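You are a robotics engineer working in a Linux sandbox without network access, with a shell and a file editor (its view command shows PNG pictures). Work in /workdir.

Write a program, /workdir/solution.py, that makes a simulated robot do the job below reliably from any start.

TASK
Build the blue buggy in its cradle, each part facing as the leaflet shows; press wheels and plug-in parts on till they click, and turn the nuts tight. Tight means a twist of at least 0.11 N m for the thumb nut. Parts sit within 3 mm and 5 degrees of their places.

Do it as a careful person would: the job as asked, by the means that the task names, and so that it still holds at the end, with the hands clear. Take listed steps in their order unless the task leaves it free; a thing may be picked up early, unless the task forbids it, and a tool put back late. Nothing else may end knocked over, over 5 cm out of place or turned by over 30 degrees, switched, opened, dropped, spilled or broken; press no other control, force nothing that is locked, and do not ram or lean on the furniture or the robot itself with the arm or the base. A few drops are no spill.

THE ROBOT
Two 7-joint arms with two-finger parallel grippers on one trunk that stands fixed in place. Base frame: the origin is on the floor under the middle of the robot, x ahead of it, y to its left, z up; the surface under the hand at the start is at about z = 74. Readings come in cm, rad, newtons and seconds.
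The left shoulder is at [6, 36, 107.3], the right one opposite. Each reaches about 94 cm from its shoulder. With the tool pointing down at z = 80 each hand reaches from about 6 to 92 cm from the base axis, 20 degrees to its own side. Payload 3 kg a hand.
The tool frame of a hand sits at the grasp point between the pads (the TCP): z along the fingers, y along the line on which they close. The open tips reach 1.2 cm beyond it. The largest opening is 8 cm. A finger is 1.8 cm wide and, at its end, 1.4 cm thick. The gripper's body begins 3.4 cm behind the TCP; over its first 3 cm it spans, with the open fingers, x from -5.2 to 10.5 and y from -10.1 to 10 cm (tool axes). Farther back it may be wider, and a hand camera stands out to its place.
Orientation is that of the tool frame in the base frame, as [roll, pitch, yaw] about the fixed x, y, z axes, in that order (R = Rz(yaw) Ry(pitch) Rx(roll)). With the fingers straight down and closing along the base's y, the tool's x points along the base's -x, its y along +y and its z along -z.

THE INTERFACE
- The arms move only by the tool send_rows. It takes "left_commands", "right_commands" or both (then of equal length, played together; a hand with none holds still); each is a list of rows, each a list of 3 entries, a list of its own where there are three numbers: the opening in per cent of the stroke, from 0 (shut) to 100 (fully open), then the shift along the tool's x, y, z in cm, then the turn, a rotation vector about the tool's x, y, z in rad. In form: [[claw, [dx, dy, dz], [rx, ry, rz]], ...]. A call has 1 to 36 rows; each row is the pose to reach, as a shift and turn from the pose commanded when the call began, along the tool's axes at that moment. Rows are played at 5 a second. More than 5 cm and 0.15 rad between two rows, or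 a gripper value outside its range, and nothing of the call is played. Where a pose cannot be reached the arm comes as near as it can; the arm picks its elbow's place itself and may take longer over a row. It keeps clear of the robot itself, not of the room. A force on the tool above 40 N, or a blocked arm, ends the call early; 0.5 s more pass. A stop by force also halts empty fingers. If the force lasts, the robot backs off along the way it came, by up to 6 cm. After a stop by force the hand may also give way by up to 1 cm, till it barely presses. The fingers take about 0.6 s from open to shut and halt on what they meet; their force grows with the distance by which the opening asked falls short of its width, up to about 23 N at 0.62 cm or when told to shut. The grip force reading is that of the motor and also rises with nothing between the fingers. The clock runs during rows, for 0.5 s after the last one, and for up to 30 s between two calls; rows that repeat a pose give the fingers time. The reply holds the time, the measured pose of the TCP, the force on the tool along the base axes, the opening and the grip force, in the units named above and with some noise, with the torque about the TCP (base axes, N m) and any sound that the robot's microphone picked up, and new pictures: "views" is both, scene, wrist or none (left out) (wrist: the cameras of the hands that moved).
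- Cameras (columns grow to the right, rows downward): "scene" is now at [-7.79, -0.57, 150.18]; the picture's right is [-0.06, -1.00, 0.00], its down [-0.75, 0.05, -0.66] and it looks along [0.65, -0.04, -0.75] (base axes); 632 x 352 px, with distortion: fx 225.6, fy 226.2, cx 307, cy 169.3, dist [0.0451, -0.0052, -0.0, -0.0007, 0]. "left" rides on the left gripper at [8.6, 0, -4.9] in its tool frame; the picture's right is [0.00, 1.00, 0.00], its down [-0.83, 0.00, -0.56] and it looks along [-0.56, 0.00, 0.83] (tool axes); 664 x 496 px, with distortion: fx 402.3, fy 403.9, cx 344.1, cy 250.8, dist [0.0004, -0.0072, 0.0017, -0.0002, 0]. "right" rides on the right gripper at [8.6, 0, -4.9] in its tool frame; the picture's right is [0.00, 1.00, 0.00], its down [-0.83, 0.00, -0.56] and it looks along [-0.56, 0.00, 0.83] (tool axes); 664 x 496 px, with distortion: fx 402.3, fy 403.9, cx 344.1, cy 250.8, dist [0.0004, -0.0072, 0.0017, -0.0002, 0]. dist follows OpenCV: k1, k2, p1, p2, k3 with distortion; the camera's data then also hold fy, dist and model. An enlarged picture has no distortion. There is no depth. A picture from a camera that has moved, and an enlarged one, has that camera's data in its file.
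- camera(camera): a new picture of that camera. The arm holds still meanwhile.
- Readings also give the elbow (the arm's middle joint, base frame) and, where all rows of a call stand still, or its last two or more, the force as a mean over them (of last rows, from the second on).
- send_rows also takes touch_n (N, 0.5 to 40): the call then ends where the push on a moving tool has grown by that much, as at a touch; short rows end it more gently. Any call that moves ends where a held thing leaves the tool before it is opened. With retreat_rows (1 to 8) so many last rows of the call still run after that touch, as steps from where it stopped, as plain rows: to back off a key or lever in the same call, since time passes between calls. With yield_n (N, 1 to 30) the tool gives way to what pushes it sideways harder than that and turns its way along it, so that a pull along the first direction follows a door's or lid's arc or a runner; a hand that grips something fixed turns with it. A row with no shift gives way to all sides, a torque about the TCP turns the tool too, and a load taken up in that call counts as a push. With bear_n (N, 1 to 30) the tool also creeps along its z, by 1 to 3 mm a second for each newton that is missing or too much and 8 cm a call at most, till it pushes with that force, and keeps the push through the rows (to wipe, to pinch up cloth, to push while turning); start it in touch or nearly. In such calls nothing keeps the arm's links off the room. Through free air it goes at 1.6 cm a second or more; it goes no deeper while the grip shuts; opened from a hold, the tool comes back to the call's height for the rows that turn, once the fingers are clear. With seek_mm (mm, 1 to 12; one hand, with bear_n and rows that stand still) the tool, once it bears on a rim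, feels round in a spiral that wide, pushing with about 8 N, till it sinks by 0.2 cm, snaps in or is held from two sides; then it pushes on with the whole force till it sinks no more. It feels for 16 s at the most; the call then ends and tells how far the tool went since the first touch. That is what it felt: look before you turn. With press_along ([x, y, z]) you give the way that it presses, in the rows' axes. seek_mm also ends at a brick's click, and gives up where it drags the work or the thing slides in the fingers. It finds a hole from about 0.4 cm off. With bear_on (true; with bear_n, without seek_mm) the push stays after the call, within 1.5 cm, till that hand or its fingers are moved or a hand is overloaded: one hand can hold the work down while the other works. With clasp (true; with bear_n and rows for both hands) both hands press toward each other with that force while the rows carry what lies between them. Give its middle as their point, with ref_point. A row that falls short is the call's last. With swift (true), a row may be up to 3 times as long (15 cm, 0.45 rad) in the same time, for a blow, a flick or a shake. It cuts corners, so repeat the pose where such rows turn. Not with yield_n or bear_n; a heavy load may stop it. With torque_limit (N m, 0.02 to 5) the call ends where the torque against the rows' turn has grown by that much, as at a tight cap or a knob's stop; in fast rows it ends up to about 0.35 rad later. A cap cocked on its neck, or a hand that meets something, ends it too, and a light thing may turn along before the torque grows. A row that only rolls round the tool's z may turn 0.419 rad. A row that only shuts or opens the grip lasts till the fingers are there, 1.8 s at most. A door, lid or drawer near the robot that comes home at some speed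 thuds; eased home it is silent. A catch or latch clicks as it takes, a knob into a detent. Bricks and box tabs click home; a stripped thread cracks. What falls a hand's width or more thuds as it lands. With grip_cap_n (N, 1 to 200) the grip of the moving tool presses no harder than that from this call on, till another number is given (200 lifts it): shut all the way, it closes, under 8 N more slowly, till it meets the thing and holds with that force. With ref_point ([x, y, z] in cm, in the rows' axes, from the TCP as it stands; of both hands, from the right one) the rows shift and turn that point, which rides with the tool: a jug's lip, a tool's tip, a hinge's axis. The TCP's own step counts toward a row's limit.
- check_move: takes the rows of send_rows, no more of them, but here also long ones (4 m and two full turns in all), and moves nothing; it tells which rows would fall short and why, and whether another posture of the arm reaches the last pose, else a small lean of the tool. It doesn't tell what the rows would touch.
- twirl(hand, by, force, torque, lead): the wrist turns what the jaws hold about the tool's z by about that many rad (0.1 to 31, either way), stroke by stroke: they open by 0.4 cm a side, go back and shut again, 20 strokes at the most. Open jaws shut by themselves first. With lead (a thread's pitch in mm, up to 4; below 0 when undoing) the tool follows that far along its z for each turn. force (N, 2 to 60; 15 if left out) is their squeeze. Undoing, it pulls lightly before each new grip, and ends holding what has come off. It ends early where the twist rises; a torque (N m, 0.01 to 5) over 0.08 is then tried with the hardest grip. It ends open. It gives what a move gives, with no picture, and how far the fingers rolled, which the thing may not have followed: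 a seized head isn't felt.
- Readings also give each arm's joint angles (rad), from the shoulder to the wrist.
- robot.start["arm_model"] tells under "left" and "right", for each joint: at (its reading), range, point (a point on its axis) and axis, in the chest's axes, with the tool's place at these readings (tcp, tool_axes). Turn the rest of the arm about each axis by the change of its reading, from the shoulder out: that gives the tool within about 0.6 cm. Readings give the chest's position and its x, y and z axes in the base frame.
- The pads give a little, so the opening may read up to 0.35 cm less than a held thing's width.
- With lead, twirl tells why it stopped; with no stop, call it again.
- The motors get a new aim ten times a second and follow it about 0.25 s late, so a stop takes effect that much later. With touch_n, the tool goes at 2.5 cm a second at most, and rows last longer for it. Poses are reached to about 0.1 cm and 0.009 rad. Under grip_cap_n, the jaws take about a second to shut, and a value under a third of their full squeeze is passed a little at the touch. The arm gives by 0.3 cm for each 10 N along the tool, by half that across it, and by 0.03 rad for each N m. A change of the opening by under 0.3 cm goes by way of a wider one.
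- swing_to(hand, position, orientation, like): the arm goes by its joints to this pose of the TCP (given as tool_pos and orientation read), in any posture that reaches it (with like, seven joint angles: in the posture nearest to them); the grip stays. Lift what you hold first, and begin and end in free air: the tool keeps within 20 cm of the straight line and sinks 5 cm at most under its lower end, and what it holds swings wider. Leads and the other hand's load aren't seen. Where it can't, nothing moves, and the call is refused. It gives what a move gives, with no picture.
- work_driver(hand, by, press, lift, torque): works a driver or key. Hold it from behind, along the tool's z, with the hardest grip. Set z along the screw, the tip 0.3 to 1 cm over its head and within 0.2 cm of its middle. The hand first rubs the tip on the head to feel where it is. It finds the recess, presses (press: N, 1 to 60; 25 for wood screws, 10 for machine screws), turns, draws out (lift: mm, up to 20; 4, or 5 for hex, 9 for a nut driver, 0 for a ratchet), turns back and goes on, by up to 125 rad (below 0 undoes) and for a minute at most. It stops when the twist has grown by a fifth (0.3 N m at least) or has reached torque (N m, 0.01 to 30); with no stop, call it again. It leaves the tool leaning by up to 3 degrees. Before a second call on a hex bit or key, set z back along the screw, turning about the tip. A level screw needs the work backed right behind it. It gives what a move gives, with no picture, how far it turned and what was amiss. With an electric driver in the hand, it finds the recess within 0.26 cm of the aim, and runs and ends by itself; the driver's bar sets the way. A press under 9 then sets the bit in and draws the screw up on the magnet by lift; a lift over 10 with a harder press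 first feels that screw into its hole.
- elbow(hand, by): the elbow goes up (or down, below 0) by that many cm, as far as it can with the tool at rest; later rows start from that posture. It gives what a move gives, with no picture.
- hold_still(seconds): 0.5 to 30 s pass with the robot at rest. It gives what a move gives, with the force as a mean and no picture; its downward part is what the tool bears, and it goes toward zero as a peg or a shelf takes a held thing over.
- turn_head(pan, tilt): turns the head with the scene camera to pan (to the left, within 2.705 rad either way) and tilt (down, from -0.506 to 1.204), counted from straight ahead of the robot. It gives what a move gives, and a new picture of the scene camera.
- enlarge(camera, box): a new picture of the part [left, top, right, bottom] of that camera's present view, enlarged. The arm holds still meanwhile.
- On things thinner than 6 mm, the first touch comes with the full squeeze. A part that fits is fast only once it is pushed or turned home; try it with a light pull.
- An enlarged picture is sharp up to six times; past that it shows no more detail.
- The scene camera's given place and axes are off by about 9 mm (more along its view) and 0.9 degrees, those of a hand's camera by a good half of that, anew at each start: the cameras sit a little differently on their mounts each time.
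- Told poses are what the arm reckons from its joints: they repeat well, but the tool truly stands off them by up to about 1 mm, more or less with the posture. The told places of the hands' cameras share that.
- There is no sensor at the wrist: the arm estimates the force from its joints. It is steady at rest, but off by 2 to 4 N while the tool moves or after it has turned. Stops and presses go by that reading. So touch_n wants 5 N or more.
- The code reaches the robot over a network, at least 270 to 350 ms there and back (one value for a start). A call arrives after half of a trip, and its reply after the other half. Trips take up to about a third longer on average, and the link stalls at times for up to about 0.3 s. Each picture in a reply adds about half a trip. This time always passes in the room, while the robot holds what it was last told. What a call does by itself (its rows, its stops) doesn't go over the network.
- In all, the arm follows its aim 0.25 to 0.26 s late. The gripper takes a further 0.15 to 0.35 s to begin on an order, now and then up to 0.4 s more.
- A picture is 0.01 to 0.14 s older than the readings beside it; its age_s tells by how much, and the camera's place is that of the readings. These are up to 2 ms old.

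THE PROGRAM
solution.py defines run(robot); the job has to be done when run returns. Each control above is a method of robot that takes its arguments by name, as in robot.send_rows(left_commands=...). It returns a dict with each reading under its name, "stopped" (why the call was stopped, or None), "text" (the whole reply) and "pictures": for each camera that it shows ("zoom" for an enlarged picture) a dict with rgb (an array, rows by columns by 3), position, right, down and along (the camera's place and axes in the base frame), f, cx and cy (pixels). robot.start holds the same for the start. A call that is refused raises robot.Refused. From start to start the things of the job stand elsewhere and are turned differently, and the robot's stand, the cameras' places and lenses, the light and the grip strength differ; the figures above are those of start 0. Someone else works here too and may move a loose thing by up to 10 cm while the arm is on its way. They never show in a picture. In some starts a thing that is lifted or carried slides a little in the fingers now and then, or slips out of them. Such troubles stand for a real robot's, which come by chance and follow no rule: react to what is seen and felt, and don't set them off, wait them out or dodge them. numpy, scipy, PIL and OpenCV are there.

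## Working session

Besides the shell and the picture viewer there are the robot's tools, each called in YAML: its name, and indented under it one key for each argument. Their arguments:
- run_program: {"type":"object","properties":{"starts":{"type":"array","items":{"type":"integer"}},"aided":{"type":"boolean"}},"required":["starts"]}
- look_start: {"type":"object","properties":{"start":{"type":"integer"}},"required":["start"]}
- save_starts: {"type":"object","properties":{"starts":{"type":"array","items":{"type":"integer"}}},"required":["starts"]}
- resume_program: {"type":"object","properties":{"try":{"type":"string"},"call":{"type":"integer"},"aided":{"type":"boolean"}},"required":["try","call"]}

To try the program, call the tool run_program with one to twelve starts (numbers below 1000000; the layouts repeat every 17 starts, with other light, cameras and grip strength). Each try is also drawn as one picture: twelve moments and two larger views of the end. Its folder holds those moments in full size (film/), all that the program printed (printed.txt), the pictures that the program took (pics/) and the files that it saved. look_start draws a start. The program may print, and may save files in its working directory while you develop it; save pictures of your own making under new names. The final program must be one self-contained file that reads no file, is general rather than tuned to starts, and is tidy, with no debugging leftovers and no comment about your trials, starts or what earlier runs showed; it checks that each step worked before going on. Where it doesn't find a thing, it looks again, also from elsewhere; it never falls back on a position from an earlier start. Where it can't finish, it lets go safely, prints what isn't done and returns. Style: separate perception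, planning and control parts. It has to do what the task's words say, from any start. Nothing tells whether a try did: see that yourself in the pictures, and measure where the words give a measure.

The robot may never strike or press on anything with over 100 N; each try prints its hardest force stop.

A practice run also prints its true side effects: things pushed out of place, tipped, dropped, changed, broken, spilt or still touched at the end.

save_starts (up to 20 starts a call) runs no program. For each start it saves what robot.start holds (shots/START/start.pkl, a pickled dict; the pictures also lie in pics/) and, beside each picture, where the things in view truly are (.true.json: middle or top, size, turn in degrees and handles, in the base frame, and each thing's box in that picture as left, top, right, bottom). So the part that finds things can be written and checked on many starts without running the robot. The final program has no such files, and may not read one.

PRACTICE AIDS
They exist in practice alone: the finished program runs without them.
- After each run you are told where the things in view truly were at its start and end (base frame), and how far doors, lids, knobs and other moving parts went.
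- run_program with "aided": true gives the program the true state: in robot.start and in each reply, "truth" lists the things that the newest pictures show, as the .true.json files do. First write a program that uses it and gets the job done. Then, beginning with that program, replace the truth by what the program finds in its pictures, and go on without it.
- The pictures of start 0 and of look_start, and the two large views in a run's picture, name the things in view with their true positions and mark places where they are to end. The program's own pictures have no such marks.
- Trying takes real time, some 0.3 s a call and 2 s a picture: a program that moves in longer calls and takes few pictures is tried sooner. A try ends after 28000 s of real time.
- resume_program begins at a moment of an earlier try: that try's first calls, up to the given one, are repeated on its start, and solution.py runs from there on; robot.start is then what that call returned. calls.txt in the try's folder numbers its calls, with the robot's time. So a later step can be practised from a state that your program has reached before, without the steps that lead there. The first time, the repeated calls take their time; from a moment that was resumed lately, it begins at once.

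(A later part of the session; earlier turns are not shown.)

```bash
cd /workdir && cat src/b_kit.py src/cc_world.py
```

```text
# ======================================================================================
# The kit
# ======================================================================================
# A part's axes are those that it has on the finished buggy: x to the rear and z up. Seats
# are given from the middle of the top of the chassis plate.

# A paint, relative to the grey mat under the same light: log brightness, its spread,
# (R - G) and (G - B) as shares of R + G + B, and the spread of its saturation.
PAINTS = {
    'mat': (-0.03, 0.16, 0.002, 0.003, 0.008), 'wood': (0.13, 0.22, 0.103, 0.106, 0.008),
    'paper': (0.42, 0.3, 0.031, 0.03, 0.02), 'white': (0.1, 0.45, 0.042, 0.045, 0.02),
    'black': (-1.45, 0.5, 0.008, -0.01, 0.01), 'steel': (-0.1, 0.45, 0.026, 0.02, 0.02),
    'yellow': (-0.12, 0.4, 0.123, 0.3, 0.03), 'brass': (-0.25, 0.45, 0.148, 0.257, 0.02),
    'red': (-0.42, 0.32, 0.35, 0.03, 0.11), 'green': (-0.72, 0.35, -0.18, 0.18, 0.08),
    'teal': (-0.55, 0.4, -0.22, 0.03, 0.04), 'blue': (-0.1, 0.25, -0.14, -0.208, 0.03),
    'amber': (0.38, 0.22, 0.062, 0.14, 0.035)}
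PAINT_NAMES = list(PAINTS)
SIDES = (1, -1)
POSTS = [(x, y) for x in (5.8, -5.8) for y in (3.6, -3.6)]
TABLE_HEIGHT = 74.0
TABLE_LEVEL, BOARD_LEVEL, DECK_LEVEL = -4.4, -2.6, 4.2

TABLE = Shape([block((-20, 50), 62, (TABLE_LEVEL - 3, TABLE_LEVEL), 'wood')])
SURROUNDS = Shape([block(90, (65, 90), 90, 'wood'), block(90, (-90, -63), (-9, 28), 'wood')])
BOARD = Shape(
    [block((-15, 17), 34, (BOARD_LEVEL - 0.02, BOARD_LEVEL), 'mat'),
     block((-15, 17), 34, (TABLE_LEVEL, BOARD_LEVEL - 0.02), 'wood', outlined=False)], 1.5)
CRADLE = Shape(
    [block(6.6, 3.6, (BOARD_LEVEL, -0.4), 'wood')]
    + [block((7.2 * s, 7.7 * s), 1.5, (BOARD_LEVEL, 0), 'wood') for s in SIDES]
    + [block((2.05, 4.45), (5 * s, 5.5 * s), (BOARD_LEVEL, 0), 'wood') for s in SIDES], 0.6)
PEGS = Shape([rod(x, y, (BOARD_LEVEL, BOARD_LEVEL + 0.8), 0.24, 'wood')
              for x, y in [(-7.5, 21), (-7.5, -21), *itertools.product((1.5, 6.5), (24, 28.5))]])
LEAFLET = Shape([block((0, 0.3), 21, (0.4, 30.1), 'paper'), block((0, 2), 20, (0.4, 27), 'paper', outlined=False)], 1.5)
LEAFLET_FOOT = Shape([block((0, 0.3), 21, (0.4, 4), 'paper'), block((0.1, 0.2), 25, (-3, 4), 'wood')])
LEAFLET_BASE = Shape([block((0, 16), 21.3, (0, 0.3), 'paper')])
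LEAFLET_LEAN = turn(29.5 * DEG * Y)

CHASSIS = Shape(
    [block(7, 4.8, (-0.4, 0), 'blue', fillet=0.08), block((-6.2, -5.55), 0.3, (0, 0.02), 'white', outlined=False)]
    + [rod(x, y, (-0.2, 5.2), 0.23, 'steel', fillet=0.15) for x, y in POSTS]
    + [solid for s in SIDES for solid in (
        block(4.91, (1.26 * s, 1.5 * s), (0, 0.8), 'black'),
        block((4.66 * s, 4.91 * s), 1.5, (0, 0.8), 'black'),
        block((-4.0, -0.1), (2.27 * s, 2.57 * s), (0, 1.48), 'black'),
        block((-4.0, -0.1), (4.58 * s, 4.8 * s), (0, 0.6), 'black'),
        block((-4.26, -3.96), (2.27 * s, 4.8 * s), (0, 0.9), 'black'),
        block((2.55, 2.85), (2.27 * s, 4.8 * s), (0, 0.9), 'black'))], 0.5)
DECK = Shape(
    [block(7, 4.8, (-0.4, 0), 'blue', fillet=0.06), block((-3.8, -3.35), 0.25, (0, 0.02), 'white', outlined=False),
     block((-0.9, 2.9), 0.7, (0, 0.5), 'black'), block((-0.5, 2.5), 0.4, (0.5, 1.1), 'black'),
     block((-6.1, -5.5), 1, (0, 0.6), 'black')]
    + [block(1.8, (4.0 * s, 4.4 * s), (0, 0.6), 'black') for s in SIDES]
    + [block((-3.7, 1.9), (2.87 * s, 4.27 * s), (-1.95, -0.4), 'black') for s in SIDES]
    + [rod(x, y, (0, 0.005), 0.29, 'black') for x, y in POSTS], 0.5)
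MOTOR = Shape(
    [block((-3.2, 0.6), 0.95, 1.1, 'yellow', fillet=0.2), block((0.6, 2.7), 0.8, 1, 'steel', fillet=0.45),
     block((2.7, 3.2), 0.7, 0.9, 'black', fillet=0.2),
     rod(-2.1, (0.95, 1.35), 0, 0.43, 'yellow'), rod(-2.1, (1.25, 2.15), 0, 0.27, 'white', fillet=0.1)], 0.3)
BATTERY = Shape([block(4.6, 1.2, 1.65, 'white', fillet=0.25)], 0.4)
SPACER = Shape([rod(0, 0, (-1.9, 1.9), 0.6, 'white'), rod(0, 0, (-1.905, 1.905), 0.27, 'black')], 0.2)
NUT = Shape([rod(0, 0, (0.3, 1.2), 1, 'brass'), rod(0, 0, (0, 0.3), 0.6, 'brass'),
             rod(0, 0, (1, 1.205), 0.28, 'black'), rod(0, 0, (-0.005, 0.2), 0.33, 'black')], 0.2)
WHEEL = Shape([rod(0, 0, (0.4, 1.4), 2.9, 'black'), rod(0, 0, (0.395, 1.405), 2.4, 'yellow'),
               rod(0, 0, (1, 1.41), 0.6, 'black'), rod(0, 0, (0, 0.4), 0.65, 'yellow'),
               rod(0, 0, (-0.005, 0.2), 0.33, 'black')], 0.35)
COMPUTER = Shape(
    [block(3.3, 2.1, (0.8, 0.96), 'green'), block((1.95, 3.25), 0.7, (0.96, 1.7), 'steel'),
     block((-1.8, 1.0), 0.6, (0.96, 1.4), 'black'), block((-1.5, 0.7), 0.3, (1.4, 2.0), 'black'),
     block((-3, -2.1), 0.55, (0.96, 1.1), 'black'), block(1.74, 0.64, (0.1, 0.8), 'black')]
    + [block((-3.1, 1.9), (1.82 * s, 2.1 * s), (0.96, 1.8), 'black') for s in SIDES]
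    + [rod(2.9 * a, 1.7 * b, (0, 0.8), 0.21, 'brass') for a in SIDES for b in SIDES], 0.3)
DRIVER = Shape(
    [block(2.2, 1.7, (0.8, 0.96), 'red'), block((-2.05, -1.35), 1.2, (0.96, 1.8), 'blue'),
     block(0.8, 0.8, (0.96, 2.3), 'steel'), block(1.38, 0.58, (0, 0.8), 'black')]
    + [rod(1.6, 0.9 * s, (0.96, 1.7), 0.32, 'black') for s in SIDES], 0.25)
SENSOR = Shape(
    [block(0.45, 2.2, (0.8, 2.9), 'teal', fillet=0.1), block((-0.78, 0.58), 1.38, (0, 0.8), 'black')]
    + [solid for s in SIDES for solid in (rod((-1.05, -0.45), 1.25 * s, 1.85, 0.75, 'steel'),
                                          rod((-1.06, -1), 1.25 * s, 1.85, 0.6, 'black'))], 0.25)
STRIP = Shape(
    [block(2.8, 0.55, (0.8, 1.6), 'white', fillet=0.12), block(2.18, 0.58, (0, 0.8), 'white')]
    + [block((x - 0.25, x + 0.25), 0.25, (1.6, 1.63), 'amber', outlined=False) for x in (-2.1, -0.7, 0.7, 2.1)], 0.25)


@dataclass
class Pinch:
    """A spot at which the pads can take a part, and how far past that spot the fingertips may reach."""
    centre: tuple
    axis: np.ndarray
    width: float
    bites: tuple
    cost: float = 0.0


def spins(count):
    """Evenly spaced turns about z."""
    return np.array([turn(Z * 2 * np.pi * k / count) for k in range(count)])


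@dataclass(eq=False)
class Kind:
    """A kind of part: how it looks, where the fingers may take it and how it goes on.

    travel is the length over which it goes home and thread the last of that, which takes turning.
    twins are the turns that leave it as it is. A squat part rights itself if it is set down askew.
    lettering is the height of the print on the sides of a part that has no other up and down.
    """
    name: str
    shape: Shape
    paint: str
    seats: list
    pinches: list
    travel: float
    joint: str = 'rests'
    twins: np.ndarray = field(default_factory=lambda: spins(1))
    squat: bool = False
    lettering: float = 0.0
    thread: float = 0.0

    def outward(self, seat):
        """The direction in which the part would come off a seat."""
        return seat[:3, 2] if abs(seat[2, 2]) < 0.5 else Z


OVER = turn(np.pi * X)
ROUND = spins(24)
KINDS = [
    Kind('motor', MOTOR, 'yellow', [shift((-0.705, 3.575, 1.1)), shift((-0.705, -3.575, 1.1)) @ OVER],
         [Pinch((x, 0, 0.85 * s), Y, 1.9, (0.3, 0.13), cost) for x, cost in ((-2.2, 0.1), (-1.1, 0), (-0.3, 0.1)) for s in SIDES]
         + [Pinch((0, 0, 0), X, 6.4, (0.5,), 0.5), Pinch((-1.1, 0, 0), Z, 2.2, (0.5,), 0.5)],
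         1.5, squat=True),
    Kind('battery', BATTERY, 'white', [shift((0, 0, 1.65))],
         [Pinch((x, 0, 1.15 * s), Y, 2.4, (0.4, 0.2), 0.15 * abs(x)) for x in (0, 2, -2) for s in SIDES]
         + [Pinch((2 * s, 0, 0), Z, 3.3, (0.6,), 0.3) for s in SIDES],
         2.3, twins=spins(2), lettering=0.3),
    Kind('spacer', SPACER, 'white', [shift((x, y, 1.9)) for x, y in POSTS],
         [Pinch((0, 0, 1.2), Y, 1.2, (0.8, 0.4))],
         5.2, twins=np.r_[ROUND, ROUND @ OVER]),
    Kind('deck', DECK, 'blue', [shift((0, 0, DECK_LEVEL))],
         [Pinch((x, 0, 0.3), Y, 1.4, (0.15,), 0.3 * x) for x in (0.1, 1.1, 2.1)] + [Pinch((1, 0, 0.3), X, 3.8, (0.15,), 0.6)]
         + [Pinch((0, 3.57 * s, -1.3), Y, 1.4, (0.5,), 0.5) for s in SIDES],
         1.6),
    Kind('nut', NUT, 'brass', [shift((x, y, DECK_LEVEL)) for x, y in POSTS],
         [Pinch((0, 0, 0.75), Y, 2, (0.45, 0.2, -0.03))],
         1.0, 'screws', ROUND, squat=True, thread=0.48),
    Kind('wheel', WHEEL, 'yellow', [shift((-2.805, 4.9 * s, 1.1)) @ turn(-s * np.pi / 2 * X) for s in SIDES],
         [Pinch((0, 0, 0.9), Y, 5.8, (0.55, 0.35))],
         0.85, 'clicks', ROUND, squat=True),
    Kind('computer', COMPUTER, 'green', [shift((1, 0, 4.7))],
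         [Pinch((0, 0, 1.35), Y, 4.2, (0.6, 0.3)), Pinch((0, 0, 0.9), X, 6.6, (0.5,), 0.6)],
         0.6, 'clicks', squat=True),
    Kind('driver', DRIVER, 'red', [shift((0.6, 0, 6.1))],
         [Pinch((0, 0, 1.8), Y, 1.6, (0.5, 0.25)), Pinch((0, 0, 0.88), Y, 3.4, (0.25,), 0.5),
          Pinch((0, 0, 0.88), X, 4.4, (0.3,), 0.5), Pinch((0, 0, 0.35), Y, 1.16, (0.25,), 0.2)],
         0.6, 'clicks'),
    Kind('sensor', SENSOR, 'teal', [shift((-5.7, 0, 4.25))],
         [Pinch((-0.05, 0, 2.2), Y, 4.4, (0.65, 0.4)), Pinch((-0.3, 0, 2), X, 1.5, (0.7,), 0.6)],
         0.6, 'clicks'),
    Kind('strip', STRIP, 'white', [shift((0, 4.2 * s, 4.25)) for s in SIDES],
         [Pinch((x, 0, 1.15), Y, 1.16, (0.5, 0.25), 0.3 * abs(x)) for x in (0, 2, -2)]
         + [Pinch((0, 0, 1.23), X, 5.6, (0.5,), 0.3)],
         0.6, 'clicks', spins(2), squat=True)]


def finger_thickness(z):
    return np.interp(z, (-2.9, 1.2), (2.65, 1.4))


@functools.cache
def fingers(gap):
    """The two fingers in the tool frame, that far apart."""
    return Shape([block(0.9, (gap / 2 * s, (gap / 2 + finger_thickness(np.mean(z))) * s), z, 'black')
                  for s in SIDES for z in ((0.4, 1.2), (-1.2, 0.4), (-3.4, -1.2))])


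PALM = Shape([block(1.9, 10.1, (-9.5, -3.4), 'white'), block((-5.2, -1.9), 1.6, (-8.2, -4.6), 'black'),
              block((7.6, 10.5), 1.4, (-8, -4.5), 'black'), block((1.9, 7.6), 0.6, (-8, -6), 'black'),
              rod(0, 0, (-16, -9.5), 5, 'white')], 1.0)
TRUNK = Shape([rod(0, 0, (0, 160), 10.5, 'white')])
HAND_BOUNDS = Shape([block((-7, 10.5), 10, (-35, 1.2), 'white')])
CAMERA_MOUNT = shift((8.6, 0, -4.9)) @ turn(-34.2 * DEG * Y) @ turn(90 * DEG * Z)


def find_chassis(view):
    """The rough pose of the chassis in a picture of the whole table."""
    ahead = shift((50, 0, TABLE_HEIGHT - TABLE_LEVEL))
    view.expect([Body(TABLE, ahead), Body(BOARD, ahead)])
    view.expect([Body(TABLE, ahead)])
    board = search_level(BOARD, ahead, [view], (18, 22, 0.2))
    view.expect([Body(TABLE, board), Body(BOARD, board)])
    return search_level(CHASSIS, shift(board[:3, 3]), [view], (5, 5, 0.05))


def nearest_twin(kind, T, other):
    """Among the poses that are the same as T for this kind of part, the one nearest to another."""
    twins = T @ kind.twins
    twin = twins[np.einsum('nij,ij->n', twins[:, :3, :3], other[:3, :3]).argmax()]
    if len(twins) < len(ROUND):
        return twin
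    return nudged(other, np.r_[twin[:3, 3] - other[:3, 3], aligning(other[:3, 2], twin[:3, 2])])


def mismatch(kind, a, b):
    """The distance and the angle between two poses of a part, whatever its symmetry."""
    middle = shift(kind.shape.middle)
    return apart(nearest_twin(kind, a, b) @ middle, b @ middle)


class World:
    """What the robot knows: the board with its cradle, the leaflet, the buggy so far and the loose parts."""

    POOR, FAIR, GOOD = 0.35, 0.55, 0.8

    def __init__(self, chassis):
        self.board = chassis
        self.buggy = [Body(CHASSIS, chassis)]
        self.filled = []
        self.leaflet = [Body(LEAFLET, chassis @ shift((18, 12 * s, TABLE_LEVEL)) @ LEAFLET_LEAN) for s in SIDES]
        self.loose = []

    @property
    def chassis(self):
        return self.buggy[0].pose

    def fixtures(self):
        return [Body(shape, self.board) for shape in (TABLE, BOARD, CRADLE, PEGS)] + self.leaflet

    def bodies(self, without=None):
        return [body for body in self.fixtures() + self.buggy + self.loose if body is not without]

    def parts(self, kind):
        return [part for part in self.loose if part.kind is kind]

    def open_seats(self, kind):
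        return [seat for seat in kind.seats if not any(seat is other for other in self.filled)]

    def fill(self, kind, seat):
        self.filled.append(seat)
        self.buggy.append(Part(kind.shape, self.chassis @ seat, kind))

    def free_spot(self, radius, side, without=None):
        """A point on one side of the board, clear of the wheels' way, where a part of that radius has most room."""
        local = [(x, y * side, BOARD_LEVEL) for x in np.linspace(radius - 14, 13 - radius, 12)
                 for y in np.linspace(12, 32 - radius, 12) if y > min(18 + radius, 22) or abs(x + 3) > 3 + radius]
        spots = apply(self.board, local)
        free = np.min([body.distance(spots + Z) + (body.shape is PEGS) for body in self.bodies(without)[2:]]
                      + [radius + (body.distance(spots + 5 * Z) - 4) / 2 for body in self.buggy + self.leaflet[:1]], 0)
        return spots[np.argmax(np.minimum(free, radius + 4) - 0.08 * np.hypot(spots[:, 0] - 45, spots[:, 1]))]

    def find_board(self, views):
        jig = [Body(BOARD, self.board), Body(CRADLE, self.board)]
        fit_edges(jig, views, self.buggy + self.loose, 0.5, (0.3, 0.3, 0.03, 1e-3, 1e-3, 0.02))
        self.board = jig[0].pose

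    def find_leaflet(self, views):
        for view in views:
            view.expect([Body(TABLE, shift(-4 * Z) @ self.board), Body(BOARD, self.board), *self.buggy])
        behind = self.board @ shift((24, 0, TABLE_LEVEL)) @ LEAFLET_LEAN
        sheet = Body(LEAFLET, search_level(LEAFLET_FOOT, behind, views, (8, 25, 0.25)))
        fit_edges([sheet], views, self.buggy, 2.5, (2, 2, 0.02, 1e-3, 1e-3, 0.1))
        self.leaflet = [sheet, Body(LEAFLET_BASE, sheet.pose @ inverse(LEAFLET_LEAN))]

    def prepare(self, views, without=None):
        """Tells the views what is known, and gives the known bodies and their relief."""
        known = self.bodies(without)
        for view in views:
            view.expect(known)
        return Relief(known, self.board[:3, 3]), known

    def missing(self, kind):
        return len(self.open_seats(kind)) - len(self.parts(kind))

    def take_stock(self, views):
        """Looks in the views for all parts that are not accounted for, the large kinds first."""
        for kind in sorted(KINDS, key=lambda kind: -appearance(kind.shape)[2].mean()):
            tried, parts = [], []
            for least in self.GOOD, 0.7, self.FAIR:
                if self.missing(kind):
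                    relief, known = self.prepare(views)
                    spots = [spot for spot in relief.spots(kind, views)
                             if all(np.linalg.norm(spot - other) > 1 for other in tried)][:self.missing(kind) + 2]
                    tried += spots
                    parts += [recognise(kind, spot, views, relief, known) for spot in spots]
                for part in sorted(parts, key=lambda part: -part.quality):
                    if self.missing(kind) and part.quality > least and all(overlap(part, body) < 0.4 for body in self.bodies()):
                        self.loose.append(part)
                        parts.remove(part)

    def forget_absent(self, views):
        """Drops the loose parts at whose places the views show something else."""
        for view in views:
            view.expect(self.fixtures() + self.buggy)
        for part in list(self.loose):
            seeing = [view for view in views if view.shows(part.middle)]
            if len(seeing) > 1 and judge(replace(part), seeing, self.bodies(part), slack=(0.1, 0.03)).quality < self.POOR:
                self.loose.remove(part)

    def examine(self, part, views):
        """Finds a loose part anew in close views, and drops it if it is not there."""
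        if not views:
            return
        relief, known = self.prepare(views, part)
        found = max(recognise(part.kind, part.middle, views, relief, known),
                    judge_lying(part.kind, part.pose, views, relief, known), key=lambda part: part.quality)
        part.pose, part.quality, part.examined = found.pose, found.quality, True
        if part.quality < self.FAIR:
            self.loose.remove(part)

    def confirm(self, part, view):
        """Refines a loose part's pose by a view from just over it, and tells whether it lies as was thought."""
        relief, known = self.prepare([view], part)
        slack = LEVEL_SLACK if part.level else (0.15, 0.04)
        same = judge(replace(part), [view], known, reach=0.3, slack=slack)
        rival = recognise(part.kind, part.middle, [view], relief, known)
        distance, angle = mismatch(part.kind, rival.pose, same.pose)
        if rival.quality > same.quality + 0.03 and (distance > 0.6 or angle > 0.4):
            return False
        if rival.quality > same.quality + 0.1 and rival.level and part.level:
            same = rival
        if same.quality < self.FAIR - 0.1:
            return False
        part.pose = nearest_twin(part.kind, same.pose, part.pose)
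        return True

    def follow_buggy(self, views, others=()):
        """Refits the buggy, which has play in its cradle and may drag the board along. Tells how well it shows."""
        others = [Body(CRADLE, self.board), *self.loose, *others]
        level = shift(Z * (self.board[2, 3] - self.chassis[2, 3])) @ levelled(CHASSIS, self.chassis)

        def placed(T):
            return [Body(body.shape, T @ inverse(self.chassis) @ body.pose) for body in self.buggy]

        def fitted(T):
            bodies = placed(T)
            fit = fit_edges(bodies, views, others, 0.25, (0.15, 0.15, 0.06, 0.002, 0.002, 0.02))
            return fit.agreement - max(0, abs(bodies[0].pose[2, 3] - level[2, 3]) - 0.15), bodies

        poses, bodies = stirred(level, 0 * Z, level_steps((1.3, 1.3, 0.05))), placed(level)
        scores = -0.03 * np.linalg.norm(poses[:, :2, 3] - level[:2, 3], axis=1)
        for view in views:
            edges = np.vstack([np.hstack(outline(body, view, [b for b in bodies + others if b is not body])) for body in bodies])
            if len(edges):
                local = np.c_[apply(inverse(level), edges[:, :3]), edges[:, 3:] @ level[:3, :3]]
                scores += Sketch(view, edges[:, :3].mean(0), 14).score(CHASSIS, poses, local[::2])
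        firm, pushed = fitted(level), fitted(poses[scores.argmax()])
        agreement, bodies = pushed if pushed[0] > firm[0] + 0.04 else firm
        if agreement > self.POOR:
            for body, found in zip(self.buggy, bodies):
                body.pose = found.pose
            offset = step_between(self.board, self.chassis) * [1, 1, 0, 0, 0, 1]
            play = np.repeat([0.35, 0.05], 3)
            self.board = nudged(self.board, offset - np.clip(offset, -play, play))
        return agreement

    def find_held(self, part, tool, view):
        """The part as it sits in the fingers, between whose pads it may have slid or turned."""
        view.expect(self.bodies())
        axes = tool[:3, :3]
        firm = judge(replace(part), [view], [], reach=0.25, slack=(0.08, 0.1, 0.08, 0.015, 0.015, 0.015), axes=axes)
        poses = stirred(part.pose, part.shape.middle, np.array(
            [np.r_[axes @ (x, 0, z), axes @ (0, angle, 0)]
             for x, z, angle in itertools.product(np.linspace(-1.5, 1.5, 11), np.linspace(-0.9, 1.2, 8), np.linspace(-0.9, 0.9, 13))]))
        rate = rating(part.shape, part.middle, [view])
        slid = [judge(replace(part, pose=T), [view], [], reach=0.3, slack=(0.4, 0.1, 0.4, 0.03, 0.2, 0.03), axes=axes)
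                for T in (part.pose, *poses[np.argsort(-rate(poses))[:3]])]
        found = max(firm, *slid, key=lambda found: found.quality - (found is not firm) * (
            0.04 + np.dot(mismatch(part.kind, found.pose, part.pose), (0.07, 0.25))))
        return replace(found, pose=nearest_twin(part.kind, found.pose, part.pose))

    def find_seated(self, kind, seat, views):
        """The part that has just been put on a seat."""
        self.follow_buggy(views, [Body(kind.shape, self.chassis @ seat)])
        known = self.prepare(views)[1]
        home, proud = (judge(Part(kind.shape, self.chassis @ shift(out * kind.outward(seat)) @ seat, kind), views, known,
                             reach=0.35, slack=(0.2, 0.05)) for out in (0, 0.45))
        return proud if proud.quality > home.quality + 0.03 else home
```

```bash
cd /workdir && cat src/a_geometry.py; cat dev/t22.py; cat dev/stock_all.sh; cat dev/t31.py; cat dev/lib.py; cat dev/trailer.py; cat dev/lg.py
```

```text
"""Builds the blue buggy in its cradle, in the order of the leaflet.

Lengths are in cm, angles in rad, and a pose is a 4 x 4 matrix. The file has five parts:
geometry, the kit (shapes and places of the parts), perception, planning and control.
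"""
import copy
import functools
import itertools
from dataclasses import dataclass, field, replace

import cv2
import numpy as np
from scipy import ndimage, optimize
from scipy.spatial.transform import Rotation

# ======================================================================================
# Geometry
# ======================================================================================

X, Y, Z = np.eye(3)
DEG = np.pi / 180


def unit(v):
    v = np.asarray(v, float)
    return v / (np.linalg.norm(v, axis=-1, keepdims=True) + 1e-12)


def dot(a, b):
    return np.einsum('...i,...i->...', a, b)


def pose(rotation=np.eye(3), position=(0, 0, 0)):
    T = np.eye(4)
    T[:3, :3], T[:3, 3] = rotation, position
    return T


def shift(vector):
    return pose(position=vector)


def turn(rotvec):
    return pose(cv2.Rodrigues(np.asarray(rotvec, float))[0])


def inverse(T):
    return np.linalg.inv(T)


def apply(T, points):
    return np.asarray(points) @ T[:3, :3].T + T[:3, 3]


def rotvec_of(T):
    return Rotation.from_matrix(T[:3, :3]).as_rotvec()


def nudged(T, step):
    """T shifted by step[:3] and turned about its own origin by step[3:], in the outer axes."""
    return pose(turn(step[3:])[:3, :3] @ T[:3, :3], T[:3, 3] + step[:3])


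def stirred(poses, pivot, steps):
    """Like nudged, for rows of steps, and turning about a point given in the poses' own axes."""
    moved = np.array(np.broadcast_to(poses @ shift(pivot), (len(steps), 4, 4)))
    moved[:, :3, :3] = Rotation.from_rotvec(steps[:, 3:]).as_matrix() @ moved[:, :3, :3]
    moved[:, :3, 3] += steps[:, :3]
    return moved @ shift(-pivot)


def level_steps(extent):
    """A grid of steps within an extent of x, y and turn about z."""
    x, y, yaw = (grid.ravel() for grid in np.meshgrid(*(np.linspace(-e, e, n) for e, n in zip(extent, (21, 21, 7)))))
    return np.c_[x, y, np.zeros((len(x), 3)), yaw]


def step_between(A, B):
    """The step for which nudged(A, step) is B."""
    return np.r_[B[:3, 3] - A[:3, 3], rotvec_of(B[:3, :3] @ A[:3, :3].T)]


def apart(A, B):
    """The distance and the angle between two poses."""
    step = step_between(A, B)
    return np.linalg.norm(step[:3]), np.linalg.norm(step[3:])


def aligning(a, b):
    """The rotation vector of the least turn that takes direction a to direction b."""
    normal = np.cross(a, b)
    return unit(normal) * np.arctan2(np.linalg.norm(normal), a @ b)


def sphere_points(count):
    """Directions spread evenly over a sphere."""
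    z, angle = np.linspace(-1, 1, 2 * count + 1)[1::2], np.arange(count) * np.pi * (3 - np.sqrt(5))
    return np.c_[np.sqrt(1 - z * z) * np.cos(angle), np.sqrt(1 - z * z) * np.sin(angle), z]


@dataclass
class Solid:
    """A block, or with an axis the rod inside that block, in one paint."""
    low: np.ndarray
    high: np.ndarray
    paint: str
    axis: int = -1
    fillet: float = 0.0
    outlined: bool = True

    def edges(self, spacing):
        """Rows of point, tangent, the two normals that meet there, and radius of rounding."""
        middle, half = (self.low + self.high) / 2, (self.high - self.low) / 2
        for k in range(3) if self.axis < 0 else [self.axis]:
            along, u, v = np.roll(np.eye(3), -k, 0)
            radius = self.fillet if self.axis < 0 else half @ u
            count = int(round(2 * (half[k] - self.fillet) / spacing))
            for a, b, i in itertools.product((u, -u), (v, -v), range(count)):
                offset = along * (half[k] - self.fillet) * ((2 * i + 1) / count - 1)
                yield np.r_[middle + (a + b) * (half - radius) + offset, along, a, b, radius]
            if self.axis >= 0:
                count = max(10, int(2 * np.pi * radius / spacing))
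                for end, angle in itertools.product((along, -along), np.arange(count) * 2 * np.pi / count):
                    out = u * np.cos(angle) + v * np.sin(angle)
                    point = middle + out * (radius - self.fillet) + end * (half[k] - self.fillet)
                    yield np.r_[point, np.cross(along, out), out, end, self.fillet]

    def patches(self, spacing):
        """Rows of point, normal and area that cover the surface."""
        middle, half = (self.low + self.high) / 2, (self.high - self.low) / 2
        counts = np.ceil(2 * half / spacing).astype(int)
        ticks = [h * ((2 * np.arange(n) + 1) / n - 1) for h, n in zip(half, counts)]
        cell = 2 * half / counts
        for k in range(3) if self.axis < 0 else [self.axis]:
            along, u, v = np.roll(np.eye(3), -k, 0)
            i, j = (k + 1) % 3, (k + 2) % 3
            for end, a, b in itertools.product((along, -along), ticks[i], ticks[j]):
                if self.axis < 0 or np.hypot(a, b) < half[i]:
                    yield np.r_[middle + end * half[k] + a * u + b * v, end, cell[i] * cell[j]]
            if self.axis >= 0:
                count = max(6, int(2 * np.pi * half[i] / spacing))
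                for c, angle in itertools.product(ticks[k], np.arange(count) * 2 * np.pi / count):
                    out = u * np.cos(angle) + v * np.sin(angle)
                    yield np.r_[middle + out * half[i] + c * along, out, cell[k] * 2 * np.pi * half[i] / count]


def span(extent):
    """A pair of bounds, from such a pair or from a half width about zero."""
    return sorted(extent) if np.ndim(extent) else (-extent, extent)


def block(x, y, z, paint, **options):
    low, high = np.array([span(x), span(y), span(z)], float).T
    return Solid(low, high, paint, **options)


def rod(x, y, z, radius, paint, **options):
    """A rod along the one coordinate that is given as a pair of bounds."""
    axis = [np.ndim(c) for c in (x, y, z)].index(1)
    bounds = [c if np.ndim(c) else (c - radius, c + radius) for c in (x, y, z)]
    return block(*bounds, paint, axis=axis, **options)


class Shape:
    """A rigid set of solids, with samples of its edges and its surface."""

    def __init__(self, solids, spacing=None):
        self.solids = solids
        low, high = np.array([s.low for s in solids]), np.array([s.high for s in solids])
        self.middles, self.halves = (low + high) / 2, (high - low) / 2
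        self.low, self.high = low.min(0), high.max(0)
        self.middle, self.radius = (self.low + self.high) / 2, np.linalg.norm(self.high - self.low) / 2
        self.corners = np.array(list(itertools.product(*zip(self.low, self.high))))
        self.paints = np.array([PAINT_NAMES.index(s.paint) for s in solids])
        self.rods = np.flatnonzero([s.axis >= 0 for s in solids])
        self.across = np.array([np.arange(3) != solids[i].axis for i in self.rods], float).reshape(-1, 3)
        self.rod_radii = dot(self.halves[self.rods], self.across) / 2
        if spacing:
            self.edges = np.array([np.r_[row, i] for i, s in enumerate(solids) if s.outlined
                                   for row in s.edges(spacing)])
            patches = np.array([np.r_[row, i] for i, s in enumerate(solids) for row in s.patches(spacing)])
            self.patches = patches[self.distance(patches[:, :3] + 0.005 * patches[:, 3:6]) > 0]
            rims = self.edges[:, :3] + self.edges[:, 12:13] * unit(self.edges[:, 6:9] + self.edges[:, 9:12])
            self.skin = np.r_[rims, self.patches[:, :3]]
            tips = np.unique((self.skin @ sphere_points(60).T).argmax(0))
            self.feet = np.r_[self.skin[tips], self.skin[::len(self.skin) // 40]]

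    def distance(self, points):
        """Signed distance of points from the surface."""
        offset = np.abs(points[:, None] - self.middles)
        beyond = offset - self.halves
        if len(self.rods):
            radial = np.sqrt(dot(offset[:, self.rods] ** 2, self.across)) - self.rod_radii
            axial = dot(beyond[:, self.rods], 1 - self.across)
            beyond[:, self.rods] = np.stack([radial, axial, np.minimum(axial, 0) - 1e3], -1)
        outside = np.maximum(beyond, 0)
        return (np.sqrt(dot(outside, outside)) + np.minimum(beyond.max(-1), 0)).min(1)

    def cast(self, eye, rays):
        """How far each ray from eye goes till it meets each solid (infinite for a miss)."""
        origin = eye - self.middles
        slope = 1 / np.where(np.abs(rays) < 1e-9, 1e-9, rays)
        enter, leave = np.full((2, len(rays), len(origin)), [[[0.0]], [[np.inf]]])
        for k in range(3):
            middle, half = np.outer(slope[:, k], -origin[:, k]), np.outer(np.abs(slope[:, k]), self.halves[:, k])
            enter, leave = np.maximum(enter, middle - half), np.minimum(leave, middle + half)
        if len(self.rods):
            flat = origin[self.rods] * self.across
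            a, b = rays ** 2 @ self.across.T + 1e-12, rays @ flat.T
            square = b * b - a * (dot(flat, flat) - self.rod_radii ** 2)
            root = np.sqrt(np.abs(square)) * np.sign(square)
            enter[:, self.rods] = np.maximum(enter[:, self.rods], (-b - root) / a)
            leave[:, self.rods] = np.minimum(leave[:, self.rods], (-b + root) / a)
        return np.where(enter < leave, enter, np.inf)


@dataclass(eq=False)
class Body:
    """A shape at a pose."""
    shape: Shape
    pose: np.ndarray

    @property
    def middle(self):
        return apply(self.pose, self.shape.middle)

    @property
    def corners(self):
        return apply(self.pose, self.shape.corners)

    @property
    def skin(self):
        return apply(self.pose, self.shape.skin)

    def distance(self, points):
        return self.shape.distance((points - self.pose[:3, 3]) @ self.pose[:3, :3])

    def cast(self, eye, rays):
        return self.shape.cast((eye - self.pose[:3, 3]) @ self.pose[:3, :3], rays @ self.pose[:3, :3])


def overlap(a, b):
    """How deep one body reaches into another."""
    if np.linalg.norm(a.middle - b.middle) > a.shape.radius + b.shape.radius:
        return -np.inf
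    return max(-b.distance(a.skin).min(), np.max(a.shape.halves.min(1) - b.distance(apply(a.pose, a.shape.middles))))


def first_hits(bodies, eye, rays):
    """The depth and the paint of what each ray from eye meets first (paint -1 for nothing)."""
    depth, paint = np.full(len(rays), np.inf), np.full(len(rays), -1)
    for body in bodies:
        towards = body.middle - eye
        near = np.flatnonzero(towards @ towards - (rays @ towards) ** 2 < body.shape.radius ** 2)
        if len(near):
            depths = body.cast(eye, rays[near])
            first, least = depths.argmin(1), depths.min(1)
            nearer = least < depth[near]
            depth[near[nearer]], paint[near[nearer]] = least[nearer], body.shape.paints[first[nearer]]
    return depth, paint
exec(open('/workdir/dev/lib.py').read())
def desc(s):
    T=s.tool; return '%s lean %2.0f w%.1f+%.1f c%.1f+%.1f'%(s.hand[0],np.arccos(np.clip(-T[2,2],-1,1))/DEG,s.grip.width,s.opening-s.grip.width,s.cost,s.grip.cost)
for k in map(int,sys.argv[2:]):
    c,err,b,l,P=pickle.load(open(f'/workdir/dev/stock{k}.pkl','rb'))
    w=World(c); w.leaflet=[Body(LEAFLET,l),Body(LEAFLET_BASE,l@inverse(LEAFLET_LEAN))]; w.loose=[Part(K[n].shape,T,K[n]) for n,T in P]
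    pl=Planner(start_data(k),w); active=None; t0=time.time()
    for kind in KINDS:
        seats=list(kind.seats)
        for it in range(8):
            parts=[p for p in w.loose if p.kind is kind]
            if not parts or not seats: break
            t=time.time(); m=pl.next_move(parts,seats,active)
            if not m.part: print(k,kind.name,'NO PLAN',[(p.middle,rpy(p.pose)) for p in parts],'%.1fs'%(time.time()-t)); break
            if m.cost>float(sys.argv[1]) or m.seat is None or m.give: print(k,m.part.kind.name,(m.part.middle-c[:3,3]).round(),'|',desc(m.take),'|',desc(m.leave),'SPOT' if m.seat is None else m.seat[:2,3],'HANDOVER %.1f'%m.give.cost if m.give else '','%.1fs'%(time.time()-t))
            active=m.leave.hand
            if m.seat is None: m.part.pose=Relief(w.fixtures(),c[:3,3]).settle(m.part.shape,levelled(m.part.shape,m.leave.tool@inverse(m.leave.grip.pose))[None])[0]
            else: w.loose.remove(m.part); seats=[s for s in seats if s is not m.seat]; w.buggy.append(Body(kind.shape,c@m.seat))
        for s in seats: w.buggy.append(Body(kind.shape,c@s))
        w.loose=[p for p in w.loose if p.kind is not kind]
    print(k,'%.0fs'%(time.time()-t0),flush=True)
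cd /workdir; (python dev/t16.py 0 1 2 3 4 5 6 7 > /tmp/a.txt &  python dev/t16.py 8 9 10 11 12 13 14 15 16 > /tmp/b.txt; wait)
cat /tmp/a.txt /tmp/b.txt
"drop coverage: each kind on each face"
exec(open('/workdir/dev/lib.py').read())
k=15; c,err,b,l,P=pickle.load(open(f'/workdir/dev/stock{k}.pkl','rb')); rnd=np.random.default_rng(int(sys.argv[1]))
F={'motor':[Y,-Y],'battery':[Y,-Z,X],'spacer':[X,X],'deck':[-Z],'nut':[X,X,-Z],'wheel':[-Z,X],'computer':[-Z,Y,X],'driver':[-Z,Y,X,-X,(0,1,1.4),(1,0,-1),(0,1,-1)],'sensor':[X,-X,Y,-Z],'strip':[Y,-Z]}
for name in sys.argv[2:]:
  kind=K[name]
  for up in F[name]:
    w=World(c); w.leaflet=[Body(LEAFLET,l),Body(LEAFLET_BASE,l@inverse(LEAFLET_LEAN))]; i=KINDS.index(kind)
    for kk in KINDS[:i]:
        for s in kk.seats: w.fill(kk,s)
    for s in kind.seats[1:]: w.fill(kind,s)
    w.loose=[Part(K[n].shape,T,K[n]) for n,T in P if KINDS.index(K[n])>i]; rel=Relief(w.fixtures(),c[:3,3])
    while True:
        T=shift(c[:3,3]+(rnd.uniform(-10,11),rnd.choice([-1,1])*rnd.uniform(14,28),0))@turn(Z*rnd.uniform(0,7))@turn(aligning(unit(up)+1e-6,Z))@shift(-kind.shape.middle)
        p=Part(kind.shape,rel.settle(kind.shape,T[None])[0],kind)
        if all(overlap(p,o)<-0.3 for o in w.loose+w.fixtures()[2:4]): break
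    w.loose.append(p); pl=Planner(start_data(k),w); t=time.time(); out=[]
    for it in range(3):
        m=pl.next_move([p],w.open_seats(kind))
        if not m: out.append('NONE'); break
        L=lambda s:'%s%.0f/w%.1f'%(s.hand[0],np.arccos(np.clip(-s.tool[2,2],-1,1))/DEG,s.grip.width)
        out.append('%s%s>%s c%.1f %s'%('' if m.part is p else m.part.kind.name,L(m.take),L(m.leave),m.cost,'spot' if m.seat is None else 'SEAT'))
        if m.seat is not None: break
        m.part.pose=rel.settle(m.part.shape,levelled(m.part.shape,m.leave.tool@inverse(m.leave.grip.pose))[None])[0]
    print(name,np.array(up),out,'%.0fs'%(time.time()-t),flush=True)
import sys,pickle,time,os,glob
os.environ['OMP_NUM_THREADS']=os.environ['OPENBLAS_NUM_THREADS']='1'
sys.path.insert(0,'/workdir/dev')
for f in sorted(glob.glob('/workdir/src/*.py')): exec(compile(open(f).read(),f,'exec'))
from mont import mont
from data import survey as survey_data, start as start_data
np.set_printoptions(suppress=True,precision=2,linewidth=200); cv2.setNumThreads(1)
K={k.name:k for k in KINDS}
def rpy(T): return Rotation.from_matrix(T[:3,:3]).as_euler('xyz',degrees=True).round(1)
def mkview(p,err=np.eye(4)): return View(p,err,[Body(fingers(round(p['gap'],1)),p['tool'])] if 'tool' in p else [])
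def draw(v,bodies,others=(),scale=1,crop=None,gamma=0.7,size=None):
    im=(255*(v.rgb[:,:,::-1]/255.)**gamma).astype(np.uint8); off=np.zeros(2)
    if size:
        c=v.project(bodies[0].middle); r=v.focal/v.local(bodies[0].middle)[2]*(bodies[0].shape.radius+(crop or 0.5)); scale=size/2/r; off=c-r
        im=cv2.warpAffine(im,np.array([[scale,0,-off[0]*scale],[0,scale,-off[1]*scale]]),(size,size),flags=cv2.INTER_CUBIC)
    else: im=cv2.warpAffine(im,np.array([[scale,0,0],[0,scale,0.]]),(int(im.shape[1]*scale),int(im.shape[0]*scale)),flags=cv2.INTER_CUBIC)
    for b in bodies:
        for p in (v.project(outline(b,v,[o for o in [*bodies,*others] if o is not b])[0])-off)*scale: cv2.circle(im,tuple((p*16).round().astype(int)),10,(255,0,255),-1,cv2.LINE_AA,4)
    return np.ascontiguousarray(im[::-1,::-1])
def paint_stats(pairs):
    "pairs: (view, bodies)"
    D={}
    for v,bodies in pairs:
        v.tints=None; v.expect(bodies)
        g=np.stack(np.meshgrid(np.arange(0,v.size[0],2),np.arange(0,v.size[1],2)),-1); rays=unit(np.insert((g-v.centre)/v.focal,2,1,-1))@v.pose[:3,:3].T
        d,p=first_hits(bodies,v.eye,rays.reshape(-1,3)); p[first_hits(v.hand,v.eye,rays.reshape(-1,3))[0]<d]=-1; p=p.reshape(g.shape[:2])
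        for i,n in enumerate(PAINT_NAMES):
            m=cv2.erode(np.uint8(p==i),None)>0; t=v.tints[::2,::2][m]
            if len(t): D.setdefault(n,[]).append(t[np.random.randint(len(t),size=min(len(t),150))])
    for n in D:
        t=np.array([k[i] for k,i in zip(TINT_TICKS,np.unravel_index(np.concatenate(D[n]),[len(k) for k in TINT_TICKS]))]).T; t+=(np.random.rand(*t.shape)-.5)*[.1,.02,.02]
        m=np.median(t,0); h=unit(m[1:]+0.01); q=lambda x:np.percentile(x,[3,16,50,84,97]).round(3)
        print(f'{n:7s}',len(t),'L',q(t[:,0]),'ab %.3f %.3f'%tuple(m[1:]),'rad',q((t[:,1:]-m[1:])@h)*100,'tan',q((t[:,1:]-m[1:])@[h[1],-h[0]])*100)
NAMES={'drive motor':'motor','buggy battery':'battery','deck spacer':'spacer','upper deck':'deck','drive wheel':'wheel','thumb nut':'nut','computer board':'computer','driver board':'driver','range finder':'sensor','light bar':'strip'}
def truths(shots):
    T={}
    for p in shots:
        for t in p.get('read',{}).get('truth',[]): T[(t['name'],tuple(np.round(t['centre'],0)))]=t
    return [dict(t,kind=NAMES[t['name']]) for t in T.values()]
def versus(part,T):
    c=[t for t in T if t['kind']==part.kind.name]; tilt=np.arccos(np.clip(part.pose[2,2],-1,1))/DEG
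    s='%-8s %s tilt %3.0f yaw %4.0f q %.2f (%.2f %.2f)'%(part.kind.name,part.middle.round(1),tilt,rpy(part.pose)[2],part.quality,*getattr(part,'why',(0,0)))
    if not c: return s,0,0
    t=min(c,key=lambda t:np.linalg.norm(t['centre']-part.middle)); d=np.linalg.norm(t['centre']-part.middle); tt=t.get('tilt',0)
    z=part.skin[:,2]; dz=np.abs([z.min(),z.max()]-np.array(t['foot_top_z'])).max() if 'foot_top_z' in t else 0
    return s+' | d %.2f dz %.2f tilt %s'%(d,dz,tt),d,dz
from rec import rec,pic,show
exec(open('/workdir/dev/restore.py').read())
class Fake:
    class Refused(Exception): pass
    def __init__(s,R): s.start=decode(R[0][2])
def state(R,n):
    "the Builder as it was when call n had just returned"
    global find_chassis
    f=find_chassis; find_chassis=lambda v:R[1][3]['chassis']; b=Builder(Fake(R)); find_chassis=f
    restore(b,R,n); return b
def view(b,R,n):
    h=b.hands[R[n][1]['camera']]; return View(pic(R[n]),h.mount_error,[state(R,n).hands[h.name].bodies()[0]])
def truth(R,n,name): return [(np.round(t['centre'],1).tolist(),t.get('yaw'),t.get('tilt')) for t in R[n][2].get('truth',[]) if NAMES.get(t['name'])==name]


# ---- development harness (not part of the final program)
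import os, time, pickle, traceback, sys
cv2.setNumThreads(1)
np.set_printoptions(suppress=True, precision=2, linewidth=250)
_LOG = open(os.environ.get('DEVLOG', 'log.txt'), 'w'); _S = {'clock': 0, 'n': 0, 't0': time.time(), 'truth': [], 'depth': 0}
_NAMES = {'drive motor':'motor','buggy battery':'battery','deck spacer':'spacer','upper deck':'deck','drive wheel':'wheel','thumb nut':'nut','computer board':'computer','driver board':'driver','range finder':'sensor','light bar':'strip'}
def _say(*a): print('%d %.0fs' % (_S['n'], _S['clock']), ' '.join(' '.join(map(str, a)).split()).replace('[ ', '['), file=_LOG, flush=True)
def _rpy(T): return Rotation.from_matrix(T[:3, :3]).as_euler('xyz', degrees=True).round().astype(int)
def _d(A, B):
    s = step_between(A, B); return '%s %s' % (s[:3].round(2), (s[3:] / DEG).round(1))
def _part(p):
    s = '%s %s %s q%.2f' % (p.kind.name, p.middle.round(1), _rpy(p.pose), p.quality)
    c = [t for t in _S['truth'] if _NAMES.get(t['name']) == p.kind.name]
    if c:
        t = min(c, key=lambda t: np.linalg.norm(t['centre'] - p.middle)); s += ' err%s' % (p.middle - t['centre']).round(2)
    return s
def _st(s): return '-' if not s else '%s lean%.0f w%.1f c%.1f' % (s.hand[0], np.arccos(np.clip(-s.tool[2, 2], -1, 1)) / DEG, s.grip.width, s.cost + s.grip.cost)
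def _snap():
    b = _S.get('b')
    if not b: return None
    w = b.world
    return dict(board=w.board, chassis=w.chassis, leaflet=[(x.shape is LEAFLET, x.pose) for x in w.leaflet], buggy=[(p.kind.name, p.pose) for p in w.buggy[1:]],
                filled=[(k.name, i) for k in KINDS for i, s in enumerate(k.seats) if any(s is f for f in w.filled)], loose=[(p.kind.name, p.pose, p.quality, p.examined) for p in w.loose],
                hands={n: (h.mount_error, h.opening, h.kind and (h.kind.name, h.grip.pose, h.grip.width)) for n, h in b.hands.items()}, active=b.stance.hand)
class _Rec:
    def __init__(s, robot):
        s._r = robot; s.start = robot.start; s.Refused = robot.Refused; s._f = open(os.environ.get('DEVREC', 'rec.pkl'), 'wb'); s._dump('start', {}, robot.start)
    def _dump(s, name, kw, r):
        if isinstance(r, dict): r = dict(r, pictures={k: dict(p, rgb=cv2.imencode('.png', p['rgb'])[1]) for k, p in r.get('pictures', {}).items()})
        pickle.dump((name, kw, r, _snap()), s._f); s._f.flush()
    def __getattr__(s, name):
        def f(**kw):
            try: r = getattr(s._r, name)(**kw)
            except s.Refused as e:
                _say('REFUSED', name, str(e)[:150]); s._dump(name, kw, str(e)); raise
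            _S['n'] += 1; _S['clock'] = r.get('clock', _S['clock'])
            if r.get('pictures'): _S['truth'] = r.get('truth', [])
            s._dump(name, kw, r)
            heard = [l for l in r['text'].split('\n') if 'heard' in l]
            h = kw.get('hand') or ('left' if 'left_commands' in kw else 'right')
            if r['stopped'] or heard or name == 'twirl': _say('   ', name, str(r['stopped']).replace('the force on the tool changed by as much as was asked', 'TOUCH').split(';')[0], *heard, 'F', r.get(h + '_force'), r.get('fingers rolled', ''))
            if os.path.exists('/workdir/STOP'): raise SystemExit
            return r
        return f
def _wrap(cls, name, before=None, after=None):
    f = getattr(cls, name)
    def g(self, *a, **k):
        m = before(self, *a, **k) if before else None
        r = f(self, *a, **k)
        if after: after(self, r, m, *a)
        return r
    setattr(cls, name, g)
_wrap(Trouble, '__init__', lambda s, m: _say('TROUBLE', m))
_wrap(World, 'take_stock', lambda s, v: list(s.loose), lambda s, r, m, v: ([_say('  found', _part(p)) for p in s.loose if p not in m and (m or p.quality < 0.7 or p.pose[2, 2] < .99 and p.kind.name not in ('spacer', 'motor'))], _say('stock: missing', [k.name for k in KINDS if s.missing(k)], 'chassis', s.chassis[:3, 3])))
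_wrap(World, 'forget_absent', lambda s, v: list(s.loose), lambda s, r, m, v: [_say('  forgot', _part(p)) for p in m if p not in s.loose])
_wrap(World, 'examine', lambda s, p, v: p.pose, lambda s, r, m, p, v: _say('  examine', _part(p), len(v), 'moved %.2f %.2f' % mismatch(p.kind, m, p.pose)))
_wrap(World, 'confirm', lambda s, p, v: p.pose, lambda s, r, m, p, v: _say('  confirm', r, _part(p), _d(m, p.pose), 'q', np.array(_S['q'][:1] + [max(_S['q'][1:] or [0])])))
_wrap(World, 'prepare', lambda s, *a: _S.update(q=[]))
_wrap(World, 'follow_buggy', lambda s, *a: s.chassis, lambda s, r, m, *a: _say('  buggy %.2f' % r, _d(s.board, s.chassis)))
_wrap(World, 'find_held', lambda s, *a: _S.update(q=[]), lambda s, r, m, p, T, v: _say('  held', _d(inverse(T) @ p.pose @ shift(p.shape.middle), inverse(T) @ r.pose @ shift(p.shape.middle)), 'q', np.array(_S['q'][:1] + [max(_S['q'][1:])]), *_part(r).partition(' err')[1:]))
_wrap(World, 'find_seated', None, lambda s, r, m, k, seat, v: _say('  seated', k.name, _d(s.chassis @ seat @ shift(k.shape.middle), r.pose @ shift(k.shape.middle)), 'q%.2f' % r.quality))
_wrap(Planner, 'next_move', lambda s, *a, **k: time.process_time(), lambda s, m, t, *a: _say('PLAN', _part(m.part).partition(' err')[0] if m.part else None, '|', _st(m.take), '|', _st(m.leave), 'SPOT' if m.seat is None else m.seat[:2, 3], 'HANDOVER' if m.give else '', '%.0fs' % (time.process_time() - t)))
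_wrap(Builder, 'push_home', lambda s, h, *a: h.force, lambda s, r, m, h, seat, goal, *a: _say('  push', r, _d(goal, h.tool), 'dF', h.force - m))
_wrap(Hand, 'close_on', None, lambda s, r, m, k, g: _say('  gap', s.gap, s.readings[s.name + '_grasp_force']))
_wrap(Builder, '__init__', None, lambda s, *a: _S.update(b=s))
_wrap(Planner, 'route', None, lambda s, r, m, *a: r or len(a) > 5 or pickle.dump((_S['n'], _snap(), a[:4]), open('route%d.pkl' % _S['n'], 'wb')))
_wrap(Hand, 'seek', lambda s, *a: s.tool, lambda s, r, m, *a: _say('  SEEK', _d(m, s.tool), r['text'].partition('head pan')[2].partition('\n')[2][:300]))
_judge = judge
def judge(*a, **k):
    p = _judge(*a, **k); _S.setdefault('q', []).append(p.quality); return p
_run = run
_START = int(os.getcwd().rpartition('start')[2] or 0) if 'start' in os.getcwd() else 0
exec(open('/workdir/dev/opts.py').read())
def run(robot):
    try: _run(_Rec(robot))
    except SystemExit: pass
    except Exception: _LOG.write(traceback.format_exc()); print('CRASH')
    _say('END real %.0fs cpu %.0fs' % (time.time() - _S['t0'], time.process_time()))
"""compact view of logs: python dev/lg.py RUN [starts]"""
import sys,glob,re
run=int(sys.argv[1]); 
for d in sorted(glob.glob('/workdir/runs/%03d_start*'%run),key=lambda d:int(d.rpartition('start')[2])):
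    k=d.rpartition('start')[2]
    if sys.argv[2:] and k not in sys.argv[2:]: continue
    print('==',k,'L%d'%(int(k)%17)); n=0
    for l in open(d+'/log.txt'):
        l=l.rstrip(); w=l.split()+['']*3; nums=[[float(x) for x in g.split()] for g in re.findall(r'\[([-\d. e]+)\]',l)]; mx=lambda i:max(map(abs,nums[i])); t=w[2]
        if t in('found','gap'): continue
        if t=='PLAN' and not re.search(r'SPOT|HAND|None| c[3-9]\.',l): continue
        if t=='confirm' and w[3]=='True' and nums[-1][0]>0.52 and mx(-3)<0.3: continue
        if t=='held' and mx(0)<0.22 and mx(1)<2.5 and max(nums[2])>0.55: continue
        if t=='buggy' and float(w[3])>0.42 and mx(0)<0.33 and mx(1)<2.5: continue
        if t=='push' and w[3]=='True': continue
        if t=='examine' and float(re.search(r' q([-\d.]+)',l)[1])>0.7 and float(w[-5])<0.3: continue
        if t=='seated' and mx(0)<0.17 and mx(1)<2.5 and float(l.rpartition('q')[2])>0.6: continue
        if t=='send_rows' and ('TOUCH' in l or 'snap' in l or 'it sank' in l) or t=='REFUSED': continue
        if t=='SEEK': l=l.partition(' stop')[0]
        if t=='twirl' and 'torque asked' in l: continue
        if t=='stock:' and '[]' in l: continue
        n+=1
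        if n<(60 if sys.argv[2:] else 16) or t=='END': print(re.sub(r'\(stopped in (row \d+).*','\\1',l)[:140])
```

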